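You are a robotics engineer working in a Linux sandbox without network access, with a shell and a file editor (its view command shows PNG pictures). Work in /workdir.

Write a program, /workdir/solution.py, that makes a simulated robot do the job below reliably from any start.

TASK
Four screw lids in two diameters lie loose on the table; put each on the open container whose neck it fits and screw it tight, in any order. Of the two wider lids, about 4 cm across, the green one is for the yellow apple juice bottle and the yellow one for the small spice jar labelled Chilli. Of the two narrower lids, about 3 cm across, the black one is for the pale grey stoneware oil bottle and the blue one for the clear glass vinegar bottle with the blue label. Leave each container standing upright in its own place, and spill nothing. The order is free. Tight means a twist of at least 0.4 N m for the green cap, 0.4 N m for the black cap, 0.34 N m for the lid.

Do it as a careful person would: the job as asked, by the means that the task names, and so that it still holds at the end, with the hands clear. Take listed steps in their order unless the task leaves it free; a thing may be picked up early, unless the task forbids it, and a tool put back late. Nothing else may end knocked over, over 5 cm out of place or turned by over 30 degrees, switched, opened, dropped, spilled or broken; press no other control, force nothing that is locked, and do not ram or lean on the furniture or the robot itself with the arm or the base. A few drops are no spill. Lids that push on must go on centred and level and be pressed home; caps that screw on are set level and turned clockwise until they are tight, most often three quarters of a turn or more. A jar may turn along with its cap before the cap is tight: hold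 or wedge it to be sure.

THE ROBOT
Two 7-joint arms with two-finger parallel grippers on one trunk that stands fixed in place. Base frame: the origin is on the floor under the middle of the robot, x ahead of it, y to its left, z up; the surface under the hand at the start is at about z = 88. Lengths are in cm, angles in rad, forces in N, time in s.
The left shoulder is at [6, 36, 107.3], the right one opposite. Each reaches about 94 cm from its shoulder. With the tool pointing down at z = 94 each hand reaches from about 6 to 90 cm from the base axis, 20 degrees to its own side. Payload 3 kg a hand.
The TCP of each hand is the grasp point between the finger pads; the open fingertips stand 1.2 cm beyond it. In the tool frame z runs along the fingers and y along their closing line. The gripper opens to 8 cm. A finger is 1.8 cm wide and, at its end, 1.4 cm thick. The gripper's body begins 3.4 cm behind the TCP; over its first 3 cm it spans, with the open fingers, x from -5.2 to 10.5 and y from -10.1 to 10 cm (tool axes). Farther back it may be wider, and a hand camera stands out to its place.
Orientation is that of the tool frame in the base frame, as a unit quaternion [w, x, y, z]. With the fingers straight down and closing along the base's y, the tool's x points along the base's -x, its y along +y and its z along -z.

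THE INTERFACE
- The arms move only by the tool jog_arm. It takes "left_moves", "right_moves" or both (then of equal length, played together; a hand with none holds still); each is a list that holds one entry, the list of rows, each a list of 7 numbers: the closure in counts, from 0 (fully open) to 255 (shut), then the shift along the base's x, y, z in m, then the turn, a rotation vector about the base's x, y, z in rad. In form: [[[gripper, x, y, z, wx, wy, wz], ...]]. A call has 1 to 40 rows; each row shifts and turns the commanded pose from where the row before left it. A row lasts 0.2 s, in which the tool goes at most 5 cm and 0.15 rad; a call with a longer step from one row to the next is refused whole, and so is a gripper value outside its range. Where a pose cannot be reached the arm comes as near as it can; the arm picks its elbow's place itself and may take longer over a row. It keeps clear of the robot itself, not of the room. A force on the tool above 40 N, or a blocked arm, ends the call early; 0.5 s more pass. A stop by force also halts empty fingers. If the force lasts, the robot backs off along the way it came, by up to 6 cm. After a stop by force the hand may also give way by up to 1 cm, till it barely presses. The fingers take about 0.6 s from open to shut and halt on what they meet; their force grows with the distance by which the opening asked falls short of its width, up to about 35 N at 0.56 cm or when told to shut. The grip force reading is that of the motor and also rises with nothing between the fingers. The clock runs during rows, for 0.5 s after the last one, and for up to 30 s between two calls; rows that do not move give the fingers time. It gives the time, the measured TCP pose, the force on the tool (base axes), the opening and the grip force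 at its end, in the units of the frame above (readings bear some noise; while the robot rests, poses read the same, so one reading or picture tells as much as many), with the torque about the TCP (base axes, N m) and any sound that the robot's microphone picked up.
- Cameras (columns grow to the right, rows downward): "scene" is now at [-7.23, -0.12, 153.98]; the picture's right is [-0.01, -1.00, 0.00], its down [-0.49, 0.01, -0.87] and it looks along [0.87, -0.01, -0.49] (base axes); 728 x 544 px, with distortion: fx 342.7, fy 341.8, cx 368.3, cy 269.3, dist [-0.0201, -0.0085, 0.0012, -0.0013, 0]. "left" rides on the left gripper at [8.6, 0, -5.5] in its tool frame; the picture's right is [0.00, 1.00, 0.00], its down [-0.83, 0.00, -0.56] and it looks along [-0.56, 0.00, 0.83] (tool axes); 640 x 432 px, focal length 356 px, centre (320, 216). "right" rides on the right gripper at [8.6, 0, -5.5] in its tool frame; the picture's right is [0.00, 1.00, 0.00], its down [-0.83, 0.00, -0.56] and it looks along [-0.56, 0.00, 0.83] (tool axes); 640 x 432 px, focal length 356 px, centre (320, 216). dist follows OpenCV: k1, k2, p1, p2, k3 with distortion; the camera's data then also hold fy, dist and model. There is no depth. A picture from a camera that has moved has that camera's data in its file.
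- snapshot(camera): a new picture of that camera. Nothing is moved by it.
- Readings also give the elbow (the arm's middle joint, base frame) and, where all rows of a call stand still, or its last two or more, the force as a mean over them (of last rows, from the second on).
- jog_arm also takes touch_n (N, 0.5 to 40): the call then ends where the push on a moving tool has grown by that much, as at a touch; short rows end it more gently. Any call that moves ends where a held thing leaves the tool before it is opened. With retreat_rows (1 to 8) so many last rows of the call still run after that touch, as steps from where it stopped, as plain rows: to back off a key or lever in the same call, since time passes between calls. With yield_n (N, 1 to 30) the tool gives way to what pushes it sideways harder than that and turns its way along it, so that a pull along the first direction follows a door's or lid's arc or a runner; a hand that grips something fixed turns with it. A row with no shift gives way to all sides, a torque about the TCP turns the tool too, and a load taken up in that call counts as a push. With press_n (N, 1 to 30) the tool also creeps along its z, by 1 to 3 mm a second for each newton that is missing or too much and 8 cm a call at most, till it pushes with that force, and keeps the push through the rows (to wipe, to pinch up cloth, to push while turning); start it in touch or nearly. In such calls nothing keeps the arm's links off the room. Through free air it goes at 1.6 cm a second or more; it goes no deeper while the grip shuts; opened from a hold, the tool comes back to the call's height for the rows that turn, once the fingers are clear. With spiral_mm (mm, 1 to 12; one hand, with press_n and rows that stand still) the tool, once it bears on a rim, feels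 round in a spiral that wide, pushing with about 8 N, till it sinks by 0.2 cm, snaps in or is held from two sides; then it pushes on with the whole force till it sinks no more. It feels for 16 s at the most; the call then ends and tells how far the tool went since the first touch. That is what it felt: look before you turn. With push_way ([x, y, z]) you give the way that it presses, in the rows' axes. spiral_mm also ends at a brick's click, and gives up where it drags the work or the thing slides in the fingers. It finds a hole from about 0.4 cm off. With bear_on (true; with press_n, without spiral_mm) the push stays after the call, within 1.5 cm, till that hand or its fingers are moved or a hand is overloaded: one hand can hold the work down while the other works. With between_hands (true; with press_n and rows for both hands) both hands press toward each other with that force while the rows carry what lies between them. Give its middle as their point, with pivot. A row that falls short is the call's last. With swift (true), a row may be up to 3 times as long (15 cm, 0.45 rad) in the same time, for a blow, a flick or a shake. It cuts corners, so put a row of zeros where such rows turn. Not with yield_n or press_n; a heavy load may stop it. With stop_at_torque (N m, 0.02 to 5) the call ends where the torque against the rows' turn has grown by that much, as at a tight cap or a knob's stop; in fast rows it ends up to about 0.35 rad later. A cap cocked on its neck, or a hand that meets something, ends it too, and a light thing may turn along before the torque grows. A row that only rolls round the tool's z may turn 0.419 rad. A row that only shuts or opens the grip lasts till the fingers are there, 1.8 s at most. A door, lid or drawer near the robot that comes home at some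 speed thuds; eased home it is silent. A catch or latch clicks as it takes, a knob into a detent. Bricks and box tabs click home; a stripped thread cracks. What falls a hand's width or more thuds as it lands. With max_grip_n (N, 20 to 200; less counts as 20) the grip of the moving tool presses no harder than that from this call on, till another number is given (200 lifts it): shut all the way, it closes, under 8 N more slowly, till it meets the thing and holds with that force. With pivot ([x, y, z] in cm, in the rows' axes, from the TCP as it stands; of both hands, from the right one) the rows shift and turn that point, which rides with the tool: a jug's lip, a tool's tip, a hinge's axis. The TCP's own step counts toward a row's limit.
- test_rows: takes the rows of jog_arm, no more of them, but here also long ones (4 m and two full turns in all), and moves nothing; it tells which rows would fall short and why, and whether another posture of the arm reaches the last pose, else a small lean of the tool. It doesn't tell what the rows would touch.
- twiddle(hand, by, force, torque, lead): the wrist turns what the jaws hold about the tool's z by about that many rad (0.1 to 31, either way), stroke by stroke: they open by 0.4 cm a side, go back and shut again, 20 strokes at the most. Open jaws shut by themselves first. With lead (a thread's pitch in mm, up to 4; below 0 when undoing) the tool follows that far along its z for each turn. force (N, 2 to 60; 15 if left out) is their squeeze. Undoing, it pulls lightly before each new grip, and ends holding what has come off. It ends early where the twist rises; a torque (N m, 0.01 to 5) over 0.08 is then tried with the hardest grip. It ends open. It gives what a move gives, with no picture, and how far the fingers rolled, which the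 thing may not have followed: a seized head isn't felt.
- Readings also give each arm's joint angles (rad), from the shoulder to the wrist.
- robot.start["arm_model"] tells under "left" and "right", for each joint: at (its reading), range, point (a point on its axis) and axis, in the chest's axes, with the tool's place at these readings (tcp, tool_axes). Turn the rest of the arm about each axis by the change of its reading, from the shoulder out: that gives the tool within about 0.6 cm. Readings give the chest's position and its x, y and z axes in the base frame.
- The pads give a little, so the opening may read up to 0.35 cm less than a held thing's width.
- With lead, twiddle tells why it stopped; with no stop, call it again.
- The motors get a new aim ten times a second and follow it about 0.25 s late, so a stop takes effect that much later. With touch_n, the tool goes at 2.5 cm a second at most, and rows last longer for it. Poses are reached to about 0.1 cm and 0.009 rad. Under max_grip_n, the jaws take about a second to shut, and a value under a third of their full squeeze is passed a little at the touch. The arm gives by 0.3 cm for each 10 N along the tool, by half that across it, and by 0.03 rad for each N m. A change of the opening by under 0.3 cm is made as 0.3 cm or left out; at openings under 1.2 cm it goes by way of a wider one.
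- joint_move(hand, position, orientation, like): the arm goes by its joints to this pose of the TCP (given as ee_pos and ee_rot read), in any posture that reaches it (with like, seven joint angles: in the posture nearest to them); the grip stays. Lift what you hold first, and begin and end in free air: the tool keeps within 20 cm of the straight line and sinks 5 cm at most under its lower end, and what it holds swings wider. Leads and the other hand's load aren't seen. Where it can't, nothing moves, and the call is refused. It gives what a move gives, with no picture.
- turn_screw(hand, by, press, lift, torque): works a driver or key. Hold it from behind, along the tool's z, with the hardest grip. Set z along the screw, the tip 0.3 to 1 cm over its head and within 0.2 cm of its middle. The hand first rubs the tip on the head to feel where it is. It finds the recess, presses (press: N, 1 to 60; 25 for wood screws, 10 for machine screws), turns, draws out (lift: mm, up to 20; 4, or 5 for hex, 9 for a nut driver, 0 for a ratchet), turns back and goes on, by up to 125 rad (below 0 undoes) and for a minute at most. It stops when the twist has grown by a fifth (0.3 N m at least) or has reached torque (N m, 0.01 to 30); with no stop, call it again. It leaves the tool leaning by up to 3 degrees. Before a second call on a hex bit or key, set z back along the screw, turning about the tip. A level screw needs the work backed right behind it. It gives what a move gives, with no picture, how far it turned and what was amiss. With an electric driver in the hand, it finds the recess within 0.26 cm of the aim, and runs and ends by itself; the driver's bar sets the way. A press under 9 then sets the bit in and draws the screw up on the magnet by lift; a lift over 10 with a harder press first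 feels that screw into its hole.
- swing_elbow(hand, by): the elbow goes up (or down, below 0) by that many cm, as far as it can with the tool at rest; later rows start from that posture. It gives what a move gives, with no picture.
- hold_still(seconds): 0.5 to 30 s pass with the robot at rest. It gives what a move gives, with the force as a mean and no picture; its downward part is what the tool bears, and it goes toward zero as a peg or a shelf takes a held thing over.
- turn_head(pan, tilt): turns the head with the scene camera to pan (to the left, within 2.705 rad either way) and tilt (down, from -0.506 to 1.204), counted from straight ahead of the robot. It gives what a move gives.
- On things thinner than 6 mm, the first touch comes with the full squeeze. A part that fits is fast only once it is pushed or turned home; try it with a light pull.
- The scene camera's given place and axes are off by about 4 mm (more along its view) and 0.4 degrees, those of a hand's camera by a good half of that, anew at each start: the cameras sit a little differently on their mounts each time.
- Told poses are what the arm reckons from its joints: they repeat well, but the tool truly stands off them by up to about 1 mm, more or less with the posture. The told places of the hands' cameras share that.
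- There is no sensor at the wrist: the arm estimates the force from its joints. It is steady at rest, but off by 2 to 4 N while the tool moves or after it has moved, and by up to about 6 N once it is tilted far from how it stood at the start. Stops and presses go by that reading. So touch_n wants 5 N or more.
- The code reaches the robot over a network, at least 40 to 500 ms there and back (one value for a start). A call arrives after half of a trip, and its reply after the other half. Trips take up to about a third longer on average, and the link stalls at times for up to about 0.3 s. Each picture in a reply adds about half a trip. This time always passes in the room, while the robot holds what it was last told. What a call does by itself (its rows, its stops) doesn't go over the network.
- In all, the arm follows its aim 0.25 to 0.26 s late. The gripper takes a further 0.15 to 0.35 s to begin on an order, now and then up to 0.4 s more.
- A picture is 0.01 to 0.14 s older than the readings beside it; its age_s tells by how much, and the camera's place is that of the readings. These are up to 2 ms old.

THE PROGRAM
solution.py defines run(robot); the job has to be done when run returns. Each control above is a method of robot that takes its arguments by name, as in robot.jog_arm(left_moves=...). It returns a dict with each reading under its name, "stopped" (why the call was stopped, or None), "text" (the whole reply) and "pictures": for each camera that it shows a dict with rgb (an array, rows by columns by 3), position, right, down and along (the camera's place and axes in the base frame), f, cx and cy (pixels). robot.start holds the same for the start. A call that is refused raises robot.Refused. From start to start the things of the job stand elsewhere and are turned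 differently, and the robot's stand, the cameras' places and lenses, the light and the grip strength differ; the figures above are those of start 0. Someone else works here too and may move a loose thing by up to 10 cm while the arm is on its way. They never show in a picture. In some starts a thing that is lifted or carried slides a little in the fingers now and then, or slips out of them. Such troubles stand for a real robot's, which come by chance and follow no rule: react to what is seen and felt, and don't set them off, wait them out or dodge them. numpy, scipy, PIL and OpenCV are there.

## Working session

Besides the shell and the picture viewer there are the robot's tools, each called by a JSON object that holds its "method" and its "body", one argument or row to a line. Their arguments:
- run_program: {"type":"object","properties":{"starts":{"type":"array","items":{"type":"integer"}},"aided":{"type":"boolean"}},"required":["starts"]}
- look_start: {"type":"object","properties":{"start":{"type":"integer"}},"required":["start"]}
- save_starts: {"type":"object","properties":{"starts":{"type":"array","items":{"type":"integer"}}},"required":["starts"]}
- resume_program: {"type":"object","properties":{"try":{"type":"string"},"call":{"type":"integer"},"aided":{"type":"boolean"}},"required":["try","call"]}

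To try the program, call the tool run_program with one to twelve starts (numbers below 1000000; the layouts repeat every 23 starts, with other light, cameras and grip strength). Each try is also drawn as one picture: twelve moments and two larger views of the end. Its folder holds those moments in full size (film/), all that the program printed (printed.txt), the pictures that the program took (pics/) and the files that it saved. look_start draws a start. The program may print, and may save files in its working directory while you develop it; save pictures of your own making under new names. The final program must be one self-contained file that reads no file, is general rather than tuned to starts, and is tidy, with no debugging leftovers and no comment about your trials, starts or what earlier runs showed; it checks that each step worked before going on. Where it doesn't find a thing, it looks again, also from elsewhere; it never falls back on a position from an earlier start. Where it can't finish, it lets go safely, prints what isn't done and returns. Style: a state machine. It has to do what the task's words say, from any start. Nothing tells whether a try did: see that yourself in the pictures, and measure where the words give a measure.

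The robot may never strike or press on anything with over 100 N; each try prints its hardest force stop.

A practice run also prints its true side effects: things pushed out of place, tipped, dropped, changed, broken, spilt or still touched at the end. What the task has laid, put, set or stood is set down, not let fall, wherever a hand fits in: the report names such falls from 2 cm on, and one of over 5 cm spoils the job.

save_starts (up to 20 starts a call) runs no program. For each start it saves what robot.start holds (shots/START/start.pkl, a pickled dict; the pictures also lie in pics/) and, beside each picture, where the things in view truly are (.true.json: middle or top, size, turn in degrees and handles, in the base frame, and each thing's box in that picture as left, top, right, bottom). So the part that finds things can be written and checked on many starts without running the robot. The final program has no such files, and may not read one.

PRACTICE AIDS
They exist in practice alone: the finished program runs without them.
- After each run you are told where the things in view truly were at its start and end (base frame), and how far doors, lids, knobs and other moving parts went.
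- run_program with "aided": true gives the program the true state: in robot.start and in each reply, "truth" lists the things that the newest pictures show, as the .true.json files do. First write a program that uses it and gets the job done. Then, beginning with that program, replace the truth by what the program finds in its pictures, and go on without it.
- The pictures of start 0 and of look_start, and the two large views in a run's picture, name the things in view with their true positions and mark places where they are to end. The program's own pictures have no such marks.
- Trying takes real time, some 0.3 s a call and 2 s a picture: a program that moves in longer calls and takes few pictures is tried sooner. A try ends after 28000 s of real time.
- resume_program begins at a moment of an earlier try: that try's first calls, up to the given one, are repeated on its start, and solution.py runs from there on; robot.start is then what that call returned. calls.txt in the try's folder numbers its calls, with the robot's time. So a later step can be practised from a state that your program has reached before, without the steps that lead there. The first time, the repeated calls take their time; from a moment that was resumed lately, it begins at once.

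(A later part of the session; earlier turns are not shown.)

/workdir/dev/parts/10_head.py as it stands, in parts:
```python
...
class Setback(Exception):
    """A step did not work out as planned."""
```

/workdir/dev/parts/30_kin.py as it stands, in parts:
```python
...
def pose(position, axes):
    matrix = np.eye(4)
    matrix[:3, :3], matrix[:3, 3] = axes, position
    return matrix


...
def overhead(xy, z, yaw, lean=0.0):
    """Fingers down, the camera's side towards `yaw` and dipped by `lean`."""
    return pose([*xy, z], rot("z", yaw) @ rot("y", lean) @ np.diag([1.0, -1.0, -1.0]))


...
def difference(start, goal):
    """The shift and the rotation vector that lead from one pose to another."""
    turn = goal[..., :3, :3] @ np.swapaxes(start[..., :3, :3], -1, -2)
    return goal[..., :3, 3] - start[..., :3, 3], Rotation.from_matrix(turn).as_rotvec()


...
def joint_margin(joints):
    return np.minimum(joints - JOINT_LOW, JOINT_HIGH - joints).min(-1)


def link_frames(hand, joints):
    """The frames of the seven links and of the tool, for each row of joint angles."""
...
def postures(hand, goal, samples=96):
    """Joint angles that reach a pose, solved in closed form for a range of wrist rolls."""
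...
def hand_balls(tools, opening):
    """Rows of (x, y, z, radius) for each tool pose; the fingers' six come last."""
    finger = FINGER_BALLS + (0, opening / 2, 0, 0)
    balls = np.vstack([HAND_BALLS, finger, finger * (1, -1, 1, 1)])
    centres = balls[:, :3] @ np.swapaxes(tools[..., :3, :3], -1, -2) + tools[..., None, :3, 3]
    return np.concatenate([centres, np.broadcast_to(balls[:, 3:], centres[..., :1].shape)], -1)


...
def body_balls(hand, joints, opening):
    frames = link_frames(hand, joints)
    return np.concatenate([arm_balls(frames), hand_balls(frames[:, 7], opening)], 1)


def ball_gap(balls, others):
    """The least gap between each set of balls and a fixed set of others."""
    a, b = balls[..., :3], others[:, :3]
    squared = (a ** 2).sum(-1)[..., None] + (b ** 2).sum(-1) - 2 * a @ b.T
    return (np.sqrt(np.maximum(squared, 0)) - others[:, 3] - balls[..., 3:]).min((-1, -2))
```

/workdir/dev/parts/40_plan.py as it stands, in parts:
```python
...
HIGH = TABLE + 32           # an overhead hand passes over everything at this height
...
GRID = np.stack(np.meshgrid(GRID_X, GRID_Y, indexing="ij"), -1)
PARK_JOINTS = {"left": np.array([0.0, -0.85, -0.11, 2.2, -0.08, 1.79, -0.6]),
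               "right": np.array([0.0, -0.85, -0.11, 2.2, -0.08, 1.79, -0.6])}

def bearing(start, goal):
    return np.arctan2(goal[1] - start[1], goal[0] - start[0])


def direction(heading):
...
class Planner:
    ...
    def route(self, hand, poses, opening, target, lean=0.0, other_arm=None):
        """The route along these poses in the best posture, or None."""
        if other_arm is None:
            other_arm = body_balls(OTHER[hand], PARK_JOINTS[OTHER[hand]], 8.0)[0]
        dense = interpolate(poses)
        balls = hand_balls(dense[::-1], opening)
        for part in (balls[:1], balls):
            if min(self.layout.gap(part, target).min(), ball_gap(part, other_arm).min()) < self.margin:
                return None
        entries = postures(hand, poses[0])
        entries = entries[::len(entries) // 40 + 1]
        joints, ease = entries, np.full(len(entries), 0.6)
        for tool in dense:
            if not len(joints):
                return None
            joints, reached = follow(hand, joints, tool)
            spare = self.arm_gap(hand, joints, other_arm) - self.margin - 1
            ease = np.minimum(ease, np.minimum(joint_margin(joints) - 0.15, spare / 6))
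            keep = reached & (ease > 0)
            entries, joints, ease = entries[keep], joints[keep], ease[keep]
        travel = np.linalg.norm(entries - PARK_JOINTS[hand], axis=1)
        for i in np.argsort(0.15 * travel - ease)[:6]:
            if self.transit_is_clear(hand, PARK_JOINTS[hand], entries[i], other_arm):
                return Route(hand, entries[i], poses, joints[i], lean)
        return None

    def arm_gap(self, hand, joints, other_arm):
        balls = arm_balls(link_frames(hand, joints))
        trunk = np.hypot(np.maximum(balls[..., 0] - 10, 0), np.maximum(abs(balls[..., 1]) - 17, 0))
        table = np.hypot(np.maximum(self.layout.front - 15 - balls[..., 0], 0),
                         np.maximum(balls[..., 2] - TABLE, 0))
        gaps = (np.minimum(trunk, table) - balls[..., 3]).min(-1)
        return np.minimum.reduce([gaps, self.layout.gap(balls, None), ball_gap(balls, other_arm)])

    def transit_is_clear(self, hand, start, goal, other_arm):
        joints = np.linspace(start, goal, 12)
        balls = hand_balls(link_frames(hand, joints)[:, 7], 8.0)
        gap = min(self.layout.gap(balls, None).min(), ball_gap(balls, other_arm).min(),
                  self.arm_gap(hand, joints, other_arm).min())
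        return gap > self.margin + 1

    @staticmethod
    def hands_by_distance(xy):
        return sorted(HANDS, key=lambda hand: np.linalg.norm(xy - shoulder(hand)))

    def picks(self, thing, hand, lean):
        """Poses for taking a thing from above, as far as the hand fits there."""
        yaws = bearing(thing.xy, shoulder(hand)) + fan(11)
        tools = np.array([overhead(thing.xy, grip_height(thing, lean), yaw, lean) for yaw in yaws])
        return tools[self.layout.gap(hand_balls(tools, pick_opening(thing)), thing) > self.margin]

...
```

View /workdir/runs/006_start1/film.png

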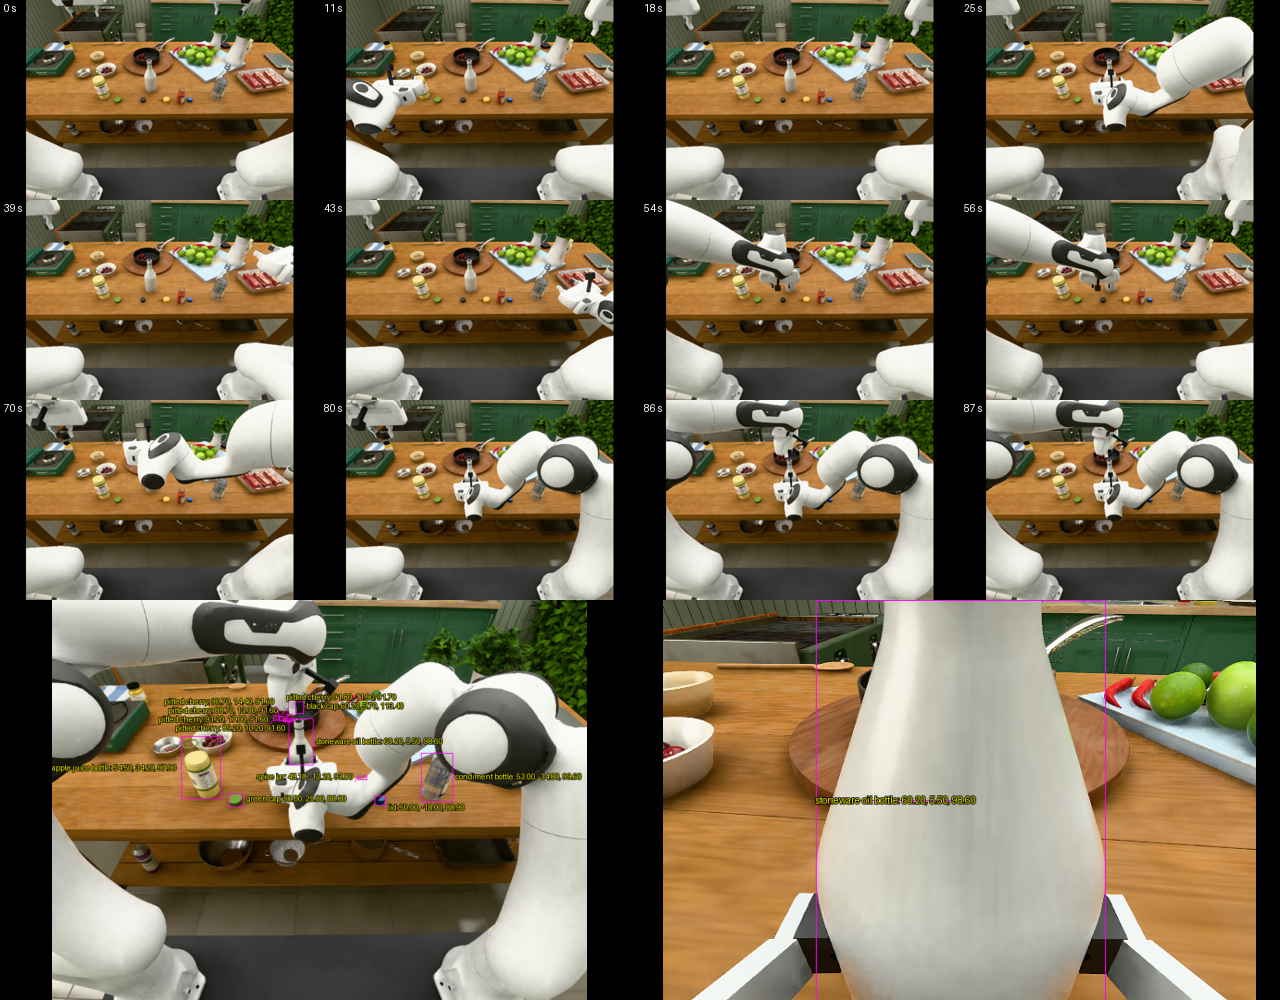

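```bash
cd /workdir/dev; python3 - <<'EOF'
p='parts/40_plan.py'; s=open(p).read()
s=s.replace("""        trunk = np.hypot(np.maximum(balls[..., 0] - 10, 0), np.maximum(abs(balls[..., 1]) - 17, 0))
""","""        trunk = np.hypot(np.maximum(balls[..., 0] + 10, 0), balls[..., 1]) - 12
""")
s=s.replace("""        for i in np.argsort(0.15 * travel - ease)[:6]:
            if self.transit_is_clear(hand, PARK_JOINTS[hand], entries[i], other_arm):
""","""        for i in np.argsort(0.15 * travel - ease)[:3]:
            if self.transit(hand, PARK_JOINTS[hand], entries[i], other_arm):
""")
a=s.index("    def transit_is_clear"); b=s.index("    @staticmethod\n    def hands_by")
s=s[:a]+'''    def transit(self, hand, start, goal, other_arm):
        """Postures that lead from one to another through free air, or None."""
        detours = np.random.default_rng(0).normal(0, 0.45, (40, 7))
        detours = detours[np.argsort(np.linalg.norm(detours, axis=1))]
        for middle in (start + goal) / 2 + np.vstack([np.zeros(7), detours]):
            joints = np.linspace([start, goal], middle, 8)[1:].reshape(-1, 7)
            balls = hand_balls(link_frames(hand, joints)[:, 7], 8.0)
            if joint_margin(middle) < 0.15 or balls[..., 2].min() < HIGH - 7:
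                continue
            gap = min(ball_gap(balls, other_arm).min(), self.arm_gap(hand, joints, other_arm).min())
            if gap > self.margin + 1:
                return [start, middle, goal]
        return None

'''+s[b:]
s=s.replace("self.transit_is_clear(","self.transit(")
open(p,'w').write(s)
EOF
export OMP_NUM_THREADS=1 OPENBLAS_NUM_THREADS=1; timeout 280 python3 t1.py 0 1 2 3 > /tmp/a.txt & timeout 280 python3 t1.py 4 5 6 7 >/tmp/b.txt; wait; cat /tmp/a.txt /tmp/b.txt
```

```text
0 oil b [64.7  5.4] 0.1s OK hold l 0.57 screw r lean 0.0 yaw -0.5
0 apple [52.1 32.7] 1.0s OK hold r 0.72 screw l lean 0.0 yaw -0.3
0 vineg [ 65.5 -31.7] 0.2s FAIL vinegar bottle
0 spice [ 61.1 -22.2] 1.3s move spice  [ 61.1 -22.2]->[ 65. -14.] r lean 0.0 yaw 1.0 n2 | OK hold l 0.08 screw r lean 0.26 yaw -0.9 | back r lean 0.0 yaw 1.1
1 oil b [60.2  5.6] 0.1s OK hold l 0.01 screw r lean 0.0 yaw -1.0
1 apple [54.5 34.2] 0.6s OK hold r 0.70 screw l lean 0.0 yaw -0.3
1 vineg [ 53.  -34.8] 3.0s FAIL blue lid
1 spice [ 49.1 -12.2] 0.2s OK hold r -0.02 screw l lean 0.26 yaw -1.0
2 oil b [61.7  2.6] 0.1s OK hold l 0.25 screw r lean 0.0 yaw -0.8
2 apple [60.8 17.3] 0.2s OK hold l -0.59 screw r lean 0.26 yaw 3.1
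2 vineg [ 59.9 -41.3] 0.5s FAIL vinegar bottle
2 spice [ 56.6 -15.5] 0.1s OK hold r 0.12 screw l lean 0.26 yaw -0.6
3 oil b [56.8 13.3] 0.5s move black  [50. 10.]->[50.  4.] l lean 0.52 yaw 2.1 n2 | OK hold l -0.16 screw r lean 0.0 yaw -1.2
3 apple [61.5 28.4] 0.2s FAIL apple juice bottle
3 vineg [ 56.7 -31.8] 1.7s move vinega [ 56.7 -31.8]->[ 53. -26.] r lean 0.0 yaw 1.7 n2 | FAIL blue lid | back r lean 0.0 yaw 1.8
3 spice [ 56.1 -16.6] 0.5s move spice  [ 56.1 -16.6]->[ 56. -14.] r lean 0.0 yaw 1.9 n2 | OK hold l -0.52 screw r lean 0.26 yaw -1.5 | back r lean 0.0 yaw 2.0
4 oil b [58.6 22.9] 0.5s move oil bo [58.6 22.9]->[59. 22.] l lean 0.0 yaw 1.3 n2 | OK hold l 0.27 screw r lean 0.26 yaw 2.6 | back l lean 0.0 yaw 1.3
4 apple [54.5 39.1] 0.4s OK hold r 0.47 screw l lean 0.26 yaw -0.5
4 vineg [ 54.8 -28.1] 0.6s OK hold l -0.66 screw r lean 0.0 yaw -1.7
4 spice [45.1  2.1] 0.3s OK hold l -1.24 screw r lean 0.26 yaw -2.3
5 oil b [57.1 16.4] 0.0s FAIL oil bottle
5 apple [61.2 26.2] 0.1s FAIL apple juice bottle
5 vineg [ 52.9 -36.3] 0.7s OK hold l -1.26 screw r lean 0.0 yaw -2.3
5 spice [56.1  8.8] 1.4s move spice  [56.1  8.8]->[56.  1.] l lean 0.26 yaw 2.4 n2 | OK hold l -0.09 screw r lean 0.26 yaw -1.1 | back l lean 0.26 yaw 2.5
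6 oil b [60.8 -8.5] 0.7s move oil bo [60.8 -8.5]->[ 59. -17.] r lean 0.0 yaw 2.0 n2 | move black  [50.  5.]->[50.  7.] l lean 0.52 yaw 0.7 n2 | OK hold r -0.18 screw l lean 0.26 yaw 0.1 | back r lean 0.0 yaw 1.9
6 apple [45.  30.8] 0.3s OK hold l -1.18 screw r lean 0.26 yaw -3.0
6 vineg [ 59.1 -27.4] 1.0s move vinega [ 59.1 -27.4]->[ 59. -20.] r lean 0.0 yaw 1.7 n2 | OK hold r 0.82 screw l lean 0.26 yaw 0.6 | back r lean 0.0 yaw 1.9
6 spice [50.8 -1.3] 3.5s move spice  [50.8 -1.3]->[47. -2.] r lean 0.0 yaw 2.0 n2 | move yellow [50. -9.]->[ 50. -11.] r lean 0.52 yaw 2.6 n2 | OK hold r 1.22 screw l lean 0.26 yaw 0.2 | back r lean 0.0 yaw 1.7
7 oil b [59. 10.] 0.1s FAIL oil bottle
7 apple [50.2 17.3] 0.2s OK hold l 0.39 screw r lean 0.26 yaw -2.7
7 vineg [ 46.6 -26.6] 0.2s OK hold r -0.82 screw l lean 0.26 yaw -0.0
7 spice [52.1 -1.7] 0.7s move spice  [52.1 -1.7]->[53. -8.] r lean 0.0 yaw 2.2 n2 | OK hold r 0.28 screw l lean 0.26 yaw -0.7 | back r lean 0.0 yaw 2.1
```

```bash
cd /workdir/dev/parts
cat > 60_arms.py <<'EOF'
# ---------------------------------------------------------------- moving

ROWS_PER_CALL = 39
SLOW_STEP = 0.9             # per row, wherever the hand might meet something
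TURN_STEP = 0.14


class Arms:
    """The robot's two arms, and the way back out for each."""

    def __init__(self, robot):
        self.robot = robot
        self.reading = robot.start
        self.closure = dict.fromkeys(HANDS, 0)

    def call(self, control, **arguments):
        try:
            self.reading = getattr(self.robot, control)(**arguments)
        except self.robot.Refused as refusal:
            raise Setback(f"{control} was refused: {refusal}") from refusal
        return self.reading["stopped"]

    def read(self, hand, name):
        return np.array(self.reading[f"{hand}_{name}"])

    def tool(self, hand):
        w, x, y, z = self.read(hand, "ee_rot")
        return pose(self.read(hand, "ee_pos"), Rotation.from_quat([x, y, z, w]).as_matrix())

    def joints(self, hand):
        return self.read(hand, "joint angles")

    def width(self, hand):
        return float(self.read(hand, "grip_width"))

    def balls(self, hand):
        return body_balls(hand, self.joints(hand), self.width(hand))[0]

    def twist(self, hand, xy):
        """The torque on a hand about the upright axis through a point, in N m."""
        lever = (self.tool(hand)[:3, 3] - (*xy, TABLE)) / 100
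        return (self.read(hand, "wrist_torque") + np.cross(lever, self.read(hand, "ft_force")))[2]

    def jog(self, hand, shift=(0, 0, 0), turn=(0, 0, 0), rows=1, rest=1, **options):
        """Shift and turn the tool in equal rows, then rest; returns why it stopped early, if it did."""
        closure = self.closure[hand]
        row = [closure, *(np.divide(shift, 100 * rows).tolist()), *(np.divide(turn, rows).tolist())]
        moves = [row] * rows + [[closure, 0, 0, 0, 0, 0, 0]] * rest
        return self.call("jog_arm", **{f"{hand}_moves": [moves]}, **options)

    def move(self, hand, goal, step=SLOW_STEP, tolerance=0.15):
        """Take the tool straight to a pose."""
        for _ in range(4):
            shift, turn = difference(self.tool(hand), goal)
            distance, angle = np.linalg.norm(shift), np.linalg.norm(turn)
            if distance < tolerance and angle < tolerance / 8:
                return
            rows = int(max(distance / step, angle / TURN_STEP)) + 1
            part = min(1, ROWS_PER_CALL / rows)
            stopped = self.jog(hand, part * shift, part * turn, min(rows, ROWS_PER_CALL))
            if stopped:
                raise Setback(f"the {hand} hand was stopped: {stopped}")
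        if np.linalg.norm(difference(self.tool(hand), goal)[0]) > 0.5:
            raise Setback(f"the {hand} hand fell short")

    def grip(self, hand, opening):
        """Set the fingers to an opening; returns the width that they come to."""
        self.closure[hand] = int(round(255 * (1 - min(opening, 8.0) / 8)))
        self.jog(hand, rest=2)
        return self.width(hand)

    def swing(self, hand, joints):
        """Go by the joints to a posture."""
        tool = link_frames(hand, joints)[0, 7]
        x, y, z, w = Rotation.from_matrix(tool[:3, :3]).as_quat().tolist()
        stopped = self.call("joint_move", hand=hand, position=tool[:3, 3].tolist(),
                            orientation=[w, x, y, z], like=joints.tolist())
        if stopped or abs(self.joints(hand) - joints).max() > 0.35:
            raise Setback(f"the {hand} arm did not reach its posture")

    def picture(self, camera):
        return self.robot.snapshot(camera=camera)["pictures"][camera]


EOF
cd /workdir/dev; cat > build.py <<'EOF'
import glob
src=''.join(open(p).read() for p in sorted(glob.glob('/workdir/dev/parts/*.py'))).rstrip()+'\n'
open('/workdir/dev/main.py','w').write(src)
EOF
python3 build.py
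cat > ../solution.py <<'EOF'
import sys,pickle; sys.path.insert(0,'/workdir/dev')
from main import *
def run(robot):
    a=Arms(robot); out=[]
    for h in HANDS: a.swing(h,PARK_JOINTS[h])
    a.call('turn_head',pan=0,tilt=0.8)
    def snap(cs):
        out.append(dict(pics={c:a.picture(c) for c in cs},reading={k:v for k,v in a.reading.items() if k!='pictures'}))
    snap(('scene','left','right'))
    print(a.tool('left')[:3,3],a.joints('left'),a.joints('right'))
    pickle.dump(out,open('survey.pkl','wb'))
EOF
```

```text
(no output)
```

{"method": "run_program", "body": {
  "starts": [0,1,2,3,4,5,6,7,8,9,10,11],
  "aided": true
}}

```text
start 0: the program ran to its end; ended at 8 s after 6 calls; force stops 0; side effects: none; picture: runs/009_start0/film.png
truly, at the start (base frame, cm): apple juice bottle middle [52.1, 32.7, 97.9], turned 63.0 degrees; stoneware oil bottle middle [64.7, 5.4, 98.6], turned -95.0 degrees; condiment bottle middle [65.5, -31.7, 99.6], turned -151.0 degrees; spice jar middle [61.1, -22.2, 93.0], turned -138.0 degrees; green cap middle [55.0, 20.0, 88.8], turned -90.0 degrees; black cap middle [55.0, 5.0, 88.8], turned -90.0 degrees; lid middle [55.0, -23.0, 88.9], turned -90.0 degrees; red cherry middle [81.1, 31.7, 89.6], turned -149.0 degrees; lid middle [55.0, -9.0, 88.9], turned -90.0 degrees; red cherry middle [83.4, 30.4, 89.6], turned -90.0 degrees; red cherry middle [80.5, 34.3, 89.6], turned 160.0 degrees
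truly, at the end (base frame, cm): apple juice bottle middle [52.1, 32.7, 97.9], turned 63.0 degrees; stoneware oil bottle middle [64.7, 5.4, 98.6], turned -95.0 degrees; condiment bottle middle [65.5, -31.7, 99.6], turned -151.0 degrees; spice jar middle [61.1, -22.2, 93.0], turned -138.0 degrees
[ 31.9   41.55 129.9 ] [ 0.005 -0.852 -0.113  2.201 -0.08   1.789 -0.595] [ 0.009 -0.853 -0.115  2.203 -0.082  1.787 -0.597]

start 1: the program ran to its end; ended at 8 s after 6 calls; force stops 0; side effects: none; picture: runs/009_start1/film.png
truly, at the start (base frame, cm): apple juice bottle middle [54.5, 34.2, 97.9], turned 88.0 degrees; stoneware oil bottle middle [60.2, 5.6, 98.6], turned 96.0 degrees; condiment bottle middle [53.0, -34.8, 99.6], turned 36.0 degrees; spice jar middle [49.1, -12.2, 93.0], turned 35.0 degrees
truly, at the end (base frame, cm): apple juice bottle middle [54.5, 34.2, 97.9], turned 88.0 degrees; stoneware oil bottle middle [60.2, 5.6, 98.6], turned 96.0 degrees; condiment bottle middle [53.0, -34.8, 99.6], turned 36.0 degrees; spice jar middle [49.1, -12.2, 93.0], turned 35.0 degrees
[ 31.92  41.54 129.88] [ 0.003 -0.852 -0.112  2.201 -0.082  1.789 -0.597] [ 2.000e-03 -8.480e-01 -1.100e-01  2.197e+00 -8.200e-02  1.794e+00
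 -5.990e-01]

start 2: the program ran to its end; ended at 7 s after 6 calls; force stops 0; side effects: none; picture: runs/009_start2/film.png
truly, at the start (base frame, cm): apple juice bottle middle [60.8, 17.3, 97.9], turned -3.0 degrees; stoneware oil bottle middle [61.7, 2.6, 98.6], turned -3.0 degrees; condiment bottle middle [59.9, -41.3, 99.6], turned 164.0 degrees; spice jar middle [56.6, -15.5, 93.0], turned 22.0 degrees; lid middle [50.0, -23.0, 88.9], turned -90.0 degrees; black cap middle [50.0, 5.0, 88.8], turned -90.0 degrees; green cap middle [50.0, 20.0, 88.8], turned -90.0 degrees
truly, at the end (base frame, cm): apple juice bottle middle [60.8, 17.3, 97.9], turned -3.0 degrees; stoneware oil bottle middle [61.7, 2.6, 98.6], turned -3.0 degrees; condiment bottle middle [59.9, -41.3, 99.6], turned 164.0 degrees; spice jar middle [56.6, -15.5, 93.0], turned 22.0 degrees
[ 31.9   41.57 129.92] [ 0.005 -0.848 -0.113  2.197 -0.082  1.792 -0.599] [ 0.003 -0.85  -0.11   2.199 -0.084  1.792 -0.595]

start 3: the program ran to its end; ended at 8 s after 6 calls; force stops 0; side effects: none; picture: runs/009_start3/film.png
truly, at the start (base frame, cm): apple juice bottle middle [61.5, 28.4, 97.9], turned -21.0 degrees; stoneware oil bottle middle [56.8, 13.3, 98.6], turned -84.0 degrees; condiment bottle middle [56.7, -31.8, 99.6], turned 168.0 degrees; spice jar middle [56.1, -16.6, 93.0], turned 38.0 degrees
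truly, at the end (base frame, cm): apple juice bottle middle [61.5, 28.4, 97.9], turned -21.0 degrees; stoneware oil bottle middle [56.8, 13.3, 98.6], turned -84.0 degrees; condiment bottle middle [56.7, -31.8, 99.6], turned 168.0 degrees; spice jar middle [56.1, -16.6, 93.0], turned 38.0 degrees
[ 31.92  41.55 129.9 ] [ 0.007 -0.848 -0.112  2.197 -0.086  1.794 -0.597] [ 0.003 -0.85  -0.112  2.201 -0.08   1.789 -0.6  ]

start 4: the program ran to its end; ended at 6 s after 6 calls; force stops 0; side effects: none; picture: runs/009_start4/film.png
truly, at the start (base frame, cm): apple juice bottle middle [54.5, 39.1, 97.9], turned -91.0 degrees; stoneware oil bottle middle [58.6, 22.9, 98.6], turned -49.0 degrees; condiment bottle middle [54.8, -28.1, 99.6], turned 114.0 degrees; spice jar middle [45.1, 2.1, 93.0], turned 0.0 degrees; lid middle [50.0, -18.0, 88.9], turned -90.0 degrees; lid middle [50.0, -4.0, 88.9], turned -90.0 degrees; green cap middle [50.0, 25.0, 88.8], turned -90.0 degrees
truly, at the end (base frame, cm): apple juice bottle middle [54.5, 39.1, 97.9], turned -91.0 degrees; stoneware oil bottle middle [58.6, 22.9, 98.6], turned -49.0 degrees; condiment bottle middle [54.8, -28.1, 99.6], turned 114.0 degrees; spice jar middle [45.1, 2.1, 93.0], turned 0.0 degrees
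[ 31.92  41.53 129.91] [ 0.005 -0.853 -0.113  2.203 -0.082  1.787 -0.597] [ 0.003 -0.853 -0.11   2.203 -0.082  1.787 -0.597]

start 5: the program ran to its end; ended at 9 s after 6 calls; force stops 0; side effects: none; picture: runs/009_start5/film.png
truly, at the start (base frame, cm): apple juice bottle middle [61.2, 26.2, 97.9], turned 23.0 degrees; stoneware oil bottle middle [57.1, 16.4, 98.6], turned -3.0 degrees; condiment bottle middle [52.9, -36.3, 99.6], turned 106.0 degrees; spice jar middle [56.1, 8.8, 93.0], turned 3.0 degrees; lid middle [50.0, -18.0, 88.9], turned -90.0 degrees; lid middle [50.0, -4.0, 88.9], turned -90.0 degrees; green cap middle [50.0, 25.0, 88.8], turned -90.0 degrees; red cherry middle [76.1, 36.7, 89.6], turned -149.0 degrees; red cherry middle [75.5, 39.3, 89.6], turned 160.0 degrees; red cherry middle [78.4, 35.4, 89.6], turned -90.0 degrees; red cherry middle [78.5, 38.4, 89.6], turned -100.0 degrees; red cherry middle [77.3, 41.3, 89.6], turned 110.0 degrees; white cherry bowl middle [78.5, 38.5, 90.1], turned -90.0 degrees; red cherry middle [80.8, 36.6, 89.6], turned -41.0 degrees; red cherry middle [79.9, 41.0, 89.6], turned 55.0 degrees; red cherry middle [81.8, 39.3, 89.6], turned 11.0 degrees
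truly, at the end (base frame, cm): apple juice bottle middle [61.2, 26.2, 97.9], turned 23.0 degrees; stoneware oil bottle middle [57.1, 16.4, 98.6], turned -3.0 degrees; condiment bottle middle [52.9, -36.3, 99.6], turned 106.0 degrees; spice jar middle [56.1, 8.8, 93.0], turned 3.0 degrees
[ 31.93  41.53 129.87] [ 0.009 -0.848 -0.115  2.197 -0.08   1.794 -0.593] [ 0.003 -0.852 -0.112  2.203 -0.082  1.787 -0.597]

start 6: the program ran to its end; ended at 9 s after 6 calls; force stops 0; side effects: none; picture: runs/009_start6/film.png
truly, at the start (base frame, cm): apple juice bottle middle [45.0, 30.8, 97.9], turned -178.0 degrees; stoneware oil bottle middle [60.8, -8.5, 98.6], turned 92.0 degrees; condiment bottle middle [59.1, -27.4, 99.6], turned -164.0 degrees; spice jar middle [50.8, -1.3, 93.0], turned -49.0 degrees; green cap middle [50.0, 20.0, 88.8], turned -90.0 degrees; black cap middle [50.0, 5.0, 88.8], turned -90.0 degrees; lid middle [50.0, -23.0, 88.9], turned -90.0 degrees; lid middle [50.0, -9.0, 88.9], turned -90.0 degrees
truly, at the end (base frame, cm): apple juice bottle middle [45.0, 30.8, 97.9], turned -178.0 degrees; stoneware oil bottle middle [60.8, -8.5, 98.6], turned 92.0 degrees; condiment bottle middle [59.1, -27.4, 99.6], turned -164.0 degrees; spice jar middle [50.8, -1.3, 93.0], turned -49.0 degrees
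[ 31.93  41.56 129.91] [ 0.007 -0.852 -0.113  2.201 -0.084  1.789 -0.597] [ 0.007 -0.85  -0.113  2.201 -0.084  1.791 -0.597]

start 7: the program ran to its end; ended at 9 s after 6 calls; force stops 0; side effects: none; picture: runs/009_start7/film.png
truly, at the start (base frame, cm): apple juice bottle middle [50.2, 17.3, 97.9], turned -87.0 degrees; stoneware oil bottle middle [59.0, 10.0, 98.6], turned -90.0 degrees; condiment bottle middle [46.6, -26.6, 99.6], turned -3.0 degrees; spice jar middle [52.1, -1.7, 93.0], turned 123.0 degrees; green cap middle [45.0, 25.0, 88.8], turned -90.0 degrees; black cap middle [45.0, 10.0, 88.8], turned -90.0 degrees; lid middle [45.0, -18.0, 88.9], turned -90.0 degrees; lid middle [45.0, -4.0, 88.9], turned -90.0 degrees
truly, at the end (base frame, cm): apple juice bottle middle [50.2, 17.3, 97.9], turned -87.0 degrees; stoneware oil bottle middle [59.0, 10.0, 98.6], turned -90.0 degrees; condiment bottle middle [46.6, -26.6, 99.6], turned -3.0 degrees; spice jar middle [52.1, -1.7, 93.0], turned 123.0 degrees
[ 31.93  41.53 129.88] [ 0.005 -0.852 -0.112  2.201 -0.082  1.787 -0.595] [ 0.007 -0.853 -0.113  2.203 -0.084  1.787 -0.595]

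start 8: the program ran to its end; ended at 6 s after 6 calls; force stops 0; side effects: none; picture: runs/009_start8/film.png
truly, at the start (base frame, cm): apple juice bottle middle [46.2, 46.2, 97.9], turned -85.0 degrees; stoneware oil bottle middle [61.2, 16.1, 98.6], turned 159.0 degrees; condiment bottle middle [60.8, -33.4, 99.6], turned -83.0 degrees; spice jar middle [56.3, -7.4, 93.0], turned -105.0 degrees; lid middle [50.0, -13.0, 88.9], turned -90.0 degrees; green cap middle [50.0, 30.0, 88.8], turned -90.0 degrees; lid middle [50.0, 1.0, 88.9], turned -90.0 degrees; black cap middle [50.0, 15.0, 88.8], turned -90.0 degrees; red cherry middle [76.2, 41.7, 89.6], turned -149.0 degrees; red cherry middle [75.5, 44.3, 89.6], turned 160.0 degrees
truly, at the end (base frame, cm): apple juice bottle middle [46.2, 46.2, 97.9], turned -85.0 degrees; stoneware oil bottle middle [61.2, 16.1, 98.6], turned 159.0 degrees; condiment bottle middle [60.8, -33.4, 99.6], turned -83.0 degrees; spice jar middle [56.3, -7.4, 93.0], turned -105.0 degrees
[ 31.94  41.53 129.92] [ 0.007 -0.848 -0.113  2.197 -0.084  1.792 -0.597] [ 0.005 -0.846 -0.113  2.197 -0.082  1.794 -0.597]

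start 9: the program ran to its end; ended at 6 s after 6 calls; force stops 0; side effects: none; picture: runs/009_start9/film.png
truly, at the start (base frame, cm): apple juice bottle middle [39.8, 17.5, 97.9], turned -15.0 degrees; stoneware oil bottle middle [54.0, 28.2, 98.6], turned -48.0 degrees; condiment bottle middle [49.0, -35.0, 99.6], turned 77.0 degrees; spice jar middle [52.4, 15.8, 93.0], turned -157.0 degrees; green cap middle [45.0, 25.0, 88.8], turned -90.0 degrees; black cap middle [45.0, 10.0, 88.8], turned -90.0 degrees; lid middle [45.0, -18.0, 88.9], turned -90.0 degrees; lid middle [45.0, -4.0, 88.9], turned -90.0 degrees; lime middle [80.0, -29.4, 92.4], turned -87.0 degrees
truly, at the end (base frame, cm): apple juice bottle middle [39.8, 17.5, 97.9], turned -15.0 degrees; stoneware oil bottle middle [54.0, 28.2, 98.6], turned -48.0 degrees; condiment bottle middle [49.0, -35.0, 99.6], turned 77.0 degrees; spice jar middle [52.4, 15.8, 93.0], turned -157.0 degrees
[ 31.91  41.52 129.91] [ 0.005 -0.85  -0.11   2.199 -0.084  1.792 -0.597] [ 0.003 -0.85  -0.11   2.199 -0.084  1.791 -0.595]

start 10: the program ran to its end; ended at 6 s after 6 calls; force stops 0; side effects: none; picture: runs/009_start10/film.png
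truly, at the start (base frame, cm): apple juice bottle middle [50.4, 38.0, 97.9], turned -120.0 degrees; stoneware oil bottle middle [58.9, 16.7, 98.6], turned 31.0 degrees; condiment bottle middle [60.4, -27.4, 99.6], turned 177.0 degrees; spice jar middle [51.6, -15.4, 93.0], turned 13.0 degrees; lid middle [50.0, -23.0, 88.9], turned -90.0 degrees; lid middle [50.0, -9.0, 88.9], turned -90.0 degrees
truly, at the end (base frame, cm): apple juice bottle middle [50.4, 38.0, 97.9], turned -120.0 degrees; stoneware oil bottle middle [58.9, 16.7, 98.6], turned 31.0 degrees; condiment bottle middle [60.4, -27.4, 99.6], turned 177.0 degrees; spice jar middle [51.6, -15.4, 93.0], turned 13.0 degrees
[ 31.89  41.53 129.91] [ 0.003 -0.852 -0.112  2.201 -0.082  1.789 -0.595] [ 2.000e-03 -8.520e-01 -1.100e-01  2.201e+00 -8.200e-02  1.789e+00
 -5.950e-01]

start 11: the program ran to its end; ended at 6 s after 6 calls; force stops 0; side effects: none; picture: runs/009_start11/film.png
truly, at the start (base frame, cm): apple juice bottle middle [44.3, 39.6, 97.9], turned 101.0 degrees; stoneware oil bottle middle [55.8, 17.3, 98.6], turned 137.0 degrees; condiment bottle middle [52.4, -3.6, 99.6], turned 10.0 degrees; spice jar middle [51.6, -22.1, 93.0], turned -49.0 degrees; lid middle [45.0, -13.0, 88.9], turned -90.0 degrees; lid middle [45.0, 1.0, 88.9], turned -90.0 degrees
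truly, at the end (base frame, cm): apple juice bottle middle [44.3, 39.6, 97.9], turned 101.0 degrees; stoneware oil bottle middle [55.8, 17.3, 98.6], turned 137.0 degrees; condiment bottle middle [52.4, -3.6, 99.6], turned 10.0 degrees; spice jar middle [51.6, -22.1, 93.0], turned -49.0 degrees; green cap middle [45.0, 30.0, 88.8], turned -90.0 degrees
[ 31.91  41.54 129.92] [ 0.003 -0.85  -0.112  2.199 -0.082  1.792 -0.597] [ 0.003 -0.852 -0.112  2.201 -0.082  1.789 -0.599]
```

```bash
cd /workdir/dev; cat > v1.py <<'EOF'
import pickle,numpy as np,cv2,sys
rows=[]
for s in sys.argv[1:]:
    d=pickle.load(open(f'../runs/009_start{s}/survey.pkl','rb'))[0]['pics']
    rows.append(np.hstack([d['left']['rgb'],d['scene']['rgb'][40:472],d['right']['rgb']]))
cv2.imwrite('../out/a.png',np.vstack(rows)[...,::-1])
EOF
python3 v1.py 0 7
```

```text
(no output)
```

View /workdir/out/a.png

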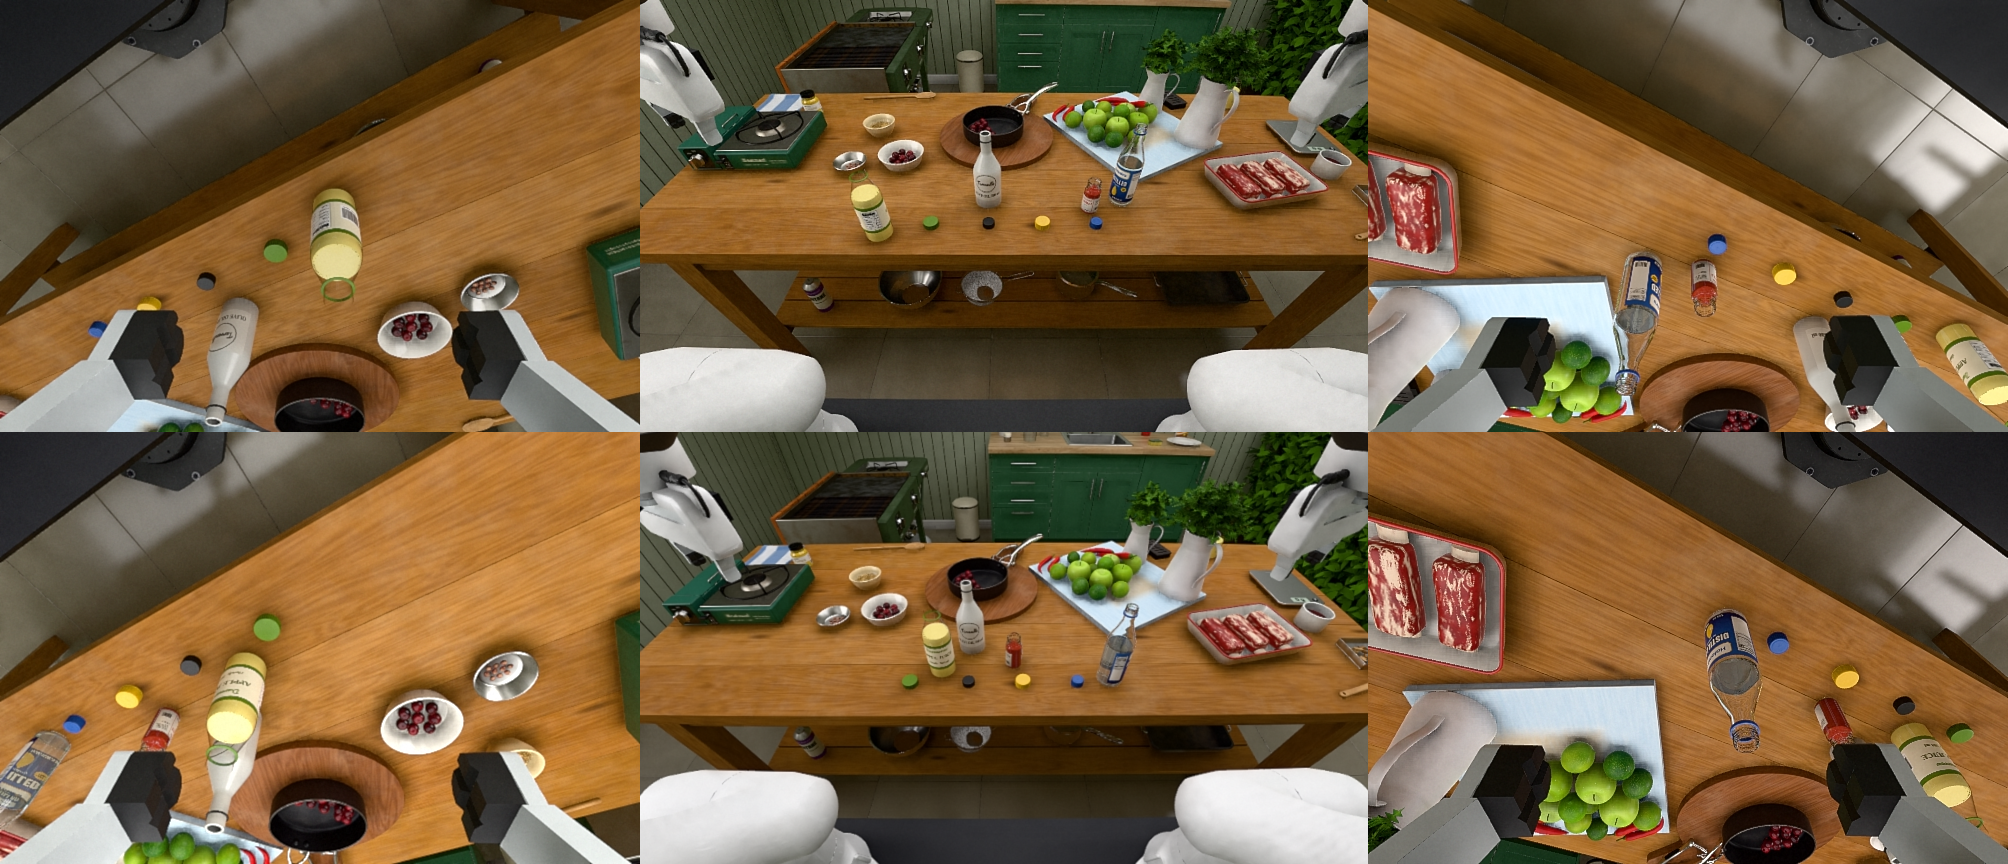

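```bash
cd /workdir/dev; cat > t4.py <<'EOF'
from main import *
np.set_printoptions(precision=2,suppress=True,linewidth=200)
for xy,z,yaw,lean in (((35,-40),132,np.pi+0.65,0.2),((36,-38),132,np.pi+0.65,0.2),((44,-22),130,np.pi+0.1,0.0),((50,-48),128,np.pi+1.4,0.15)):
    g=overhead(xy,z,yaw,lean); q=postures('right',g,600); F=link_frames('right',q)
    i=np.argsort(abs(q[:,2])+abs(q[:,0]))[:1]; print(q[i],F[i,3,:3,3],'cam',(g@[8.6,0,-5.5,1])[:3])
EOF
python3 t4.py
```

```text
[[-0.01 -0.84 -0.12  2.19  0.04  1.65 -0.74]] [[-12.21 -36.8  134.4 ]] cam [ 27.42 -45.76 135.68]
[[ 0.   -0.82 -0.09  2.18  0.06  1.63 -0.7 ]] [[-11.61 -36.79 134.79]] cam [ 28.42 -43.76 135.68]
[[ 0.02 -0.46  0.24  1.93  0.11  1.66  0.15]] [[ -0.74 -34.12 139.2 ]] cam [ 35.44 -22.86 135.5 ]
[[ 0.   -0.3  -0.27  1.85  0.07  1.6  -1.66]] [[  4.17 -38.23 139.83]] cam [ 48.41 -57.19 132.15]
```

```bash
cd /workdir/dev; python3 - <<'EOF'
p='parts/40_plan.py'; s=open(p).read()
a=s.index('PARK_JOINTS = {'); b=s.index('\n\n\ndef bearing')
s=s[:a]+'''PARKED = np.array([0.0, -0.82, -0.09, 2.18, 0.06, 1.63, -0.7])
LOOKOUTS = np.array([[0.02, -0.46, 0.24, 1.93, 0.11, 1.66, 0.15],
                     [0.0, -0.3, -0.27, 1.85, 0.07, 1.6, -1.66]])'''+s[b:]
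import re
s=s.replace('PARK_JOINTS[OTHER[hand]]','PARKED').replace('PARK_JOINTS[hand]','PARKED')
open(p,'w').write(s)
EOF
python3 build.py
cat > ../solution.py <<'EOF'
import sys,pickle; sys.path.insert(0,'/workdir/dev')
from main import *
def run(robot):
    a=Arms(robot); out=[]
    for h in HANDS: a.swing(h,PARKED)
    a.call('turn_head',pan=0,tilt=0.8)
    def snap(cs):
        out.append(dict(pics={c:a.picture(c) for c in cs},reading={k:v for k,v in a.reading.items() if k!='pictures'}))
    snap(('scene','left','right'))
    for q in LOOKOUTS:
        for h in HANDS: a.swing(h,q)
        snap(('left','right'))
    pickle.dump(out,open('survey.pkl','wb'))
EOF
```

```text
(no output)
```

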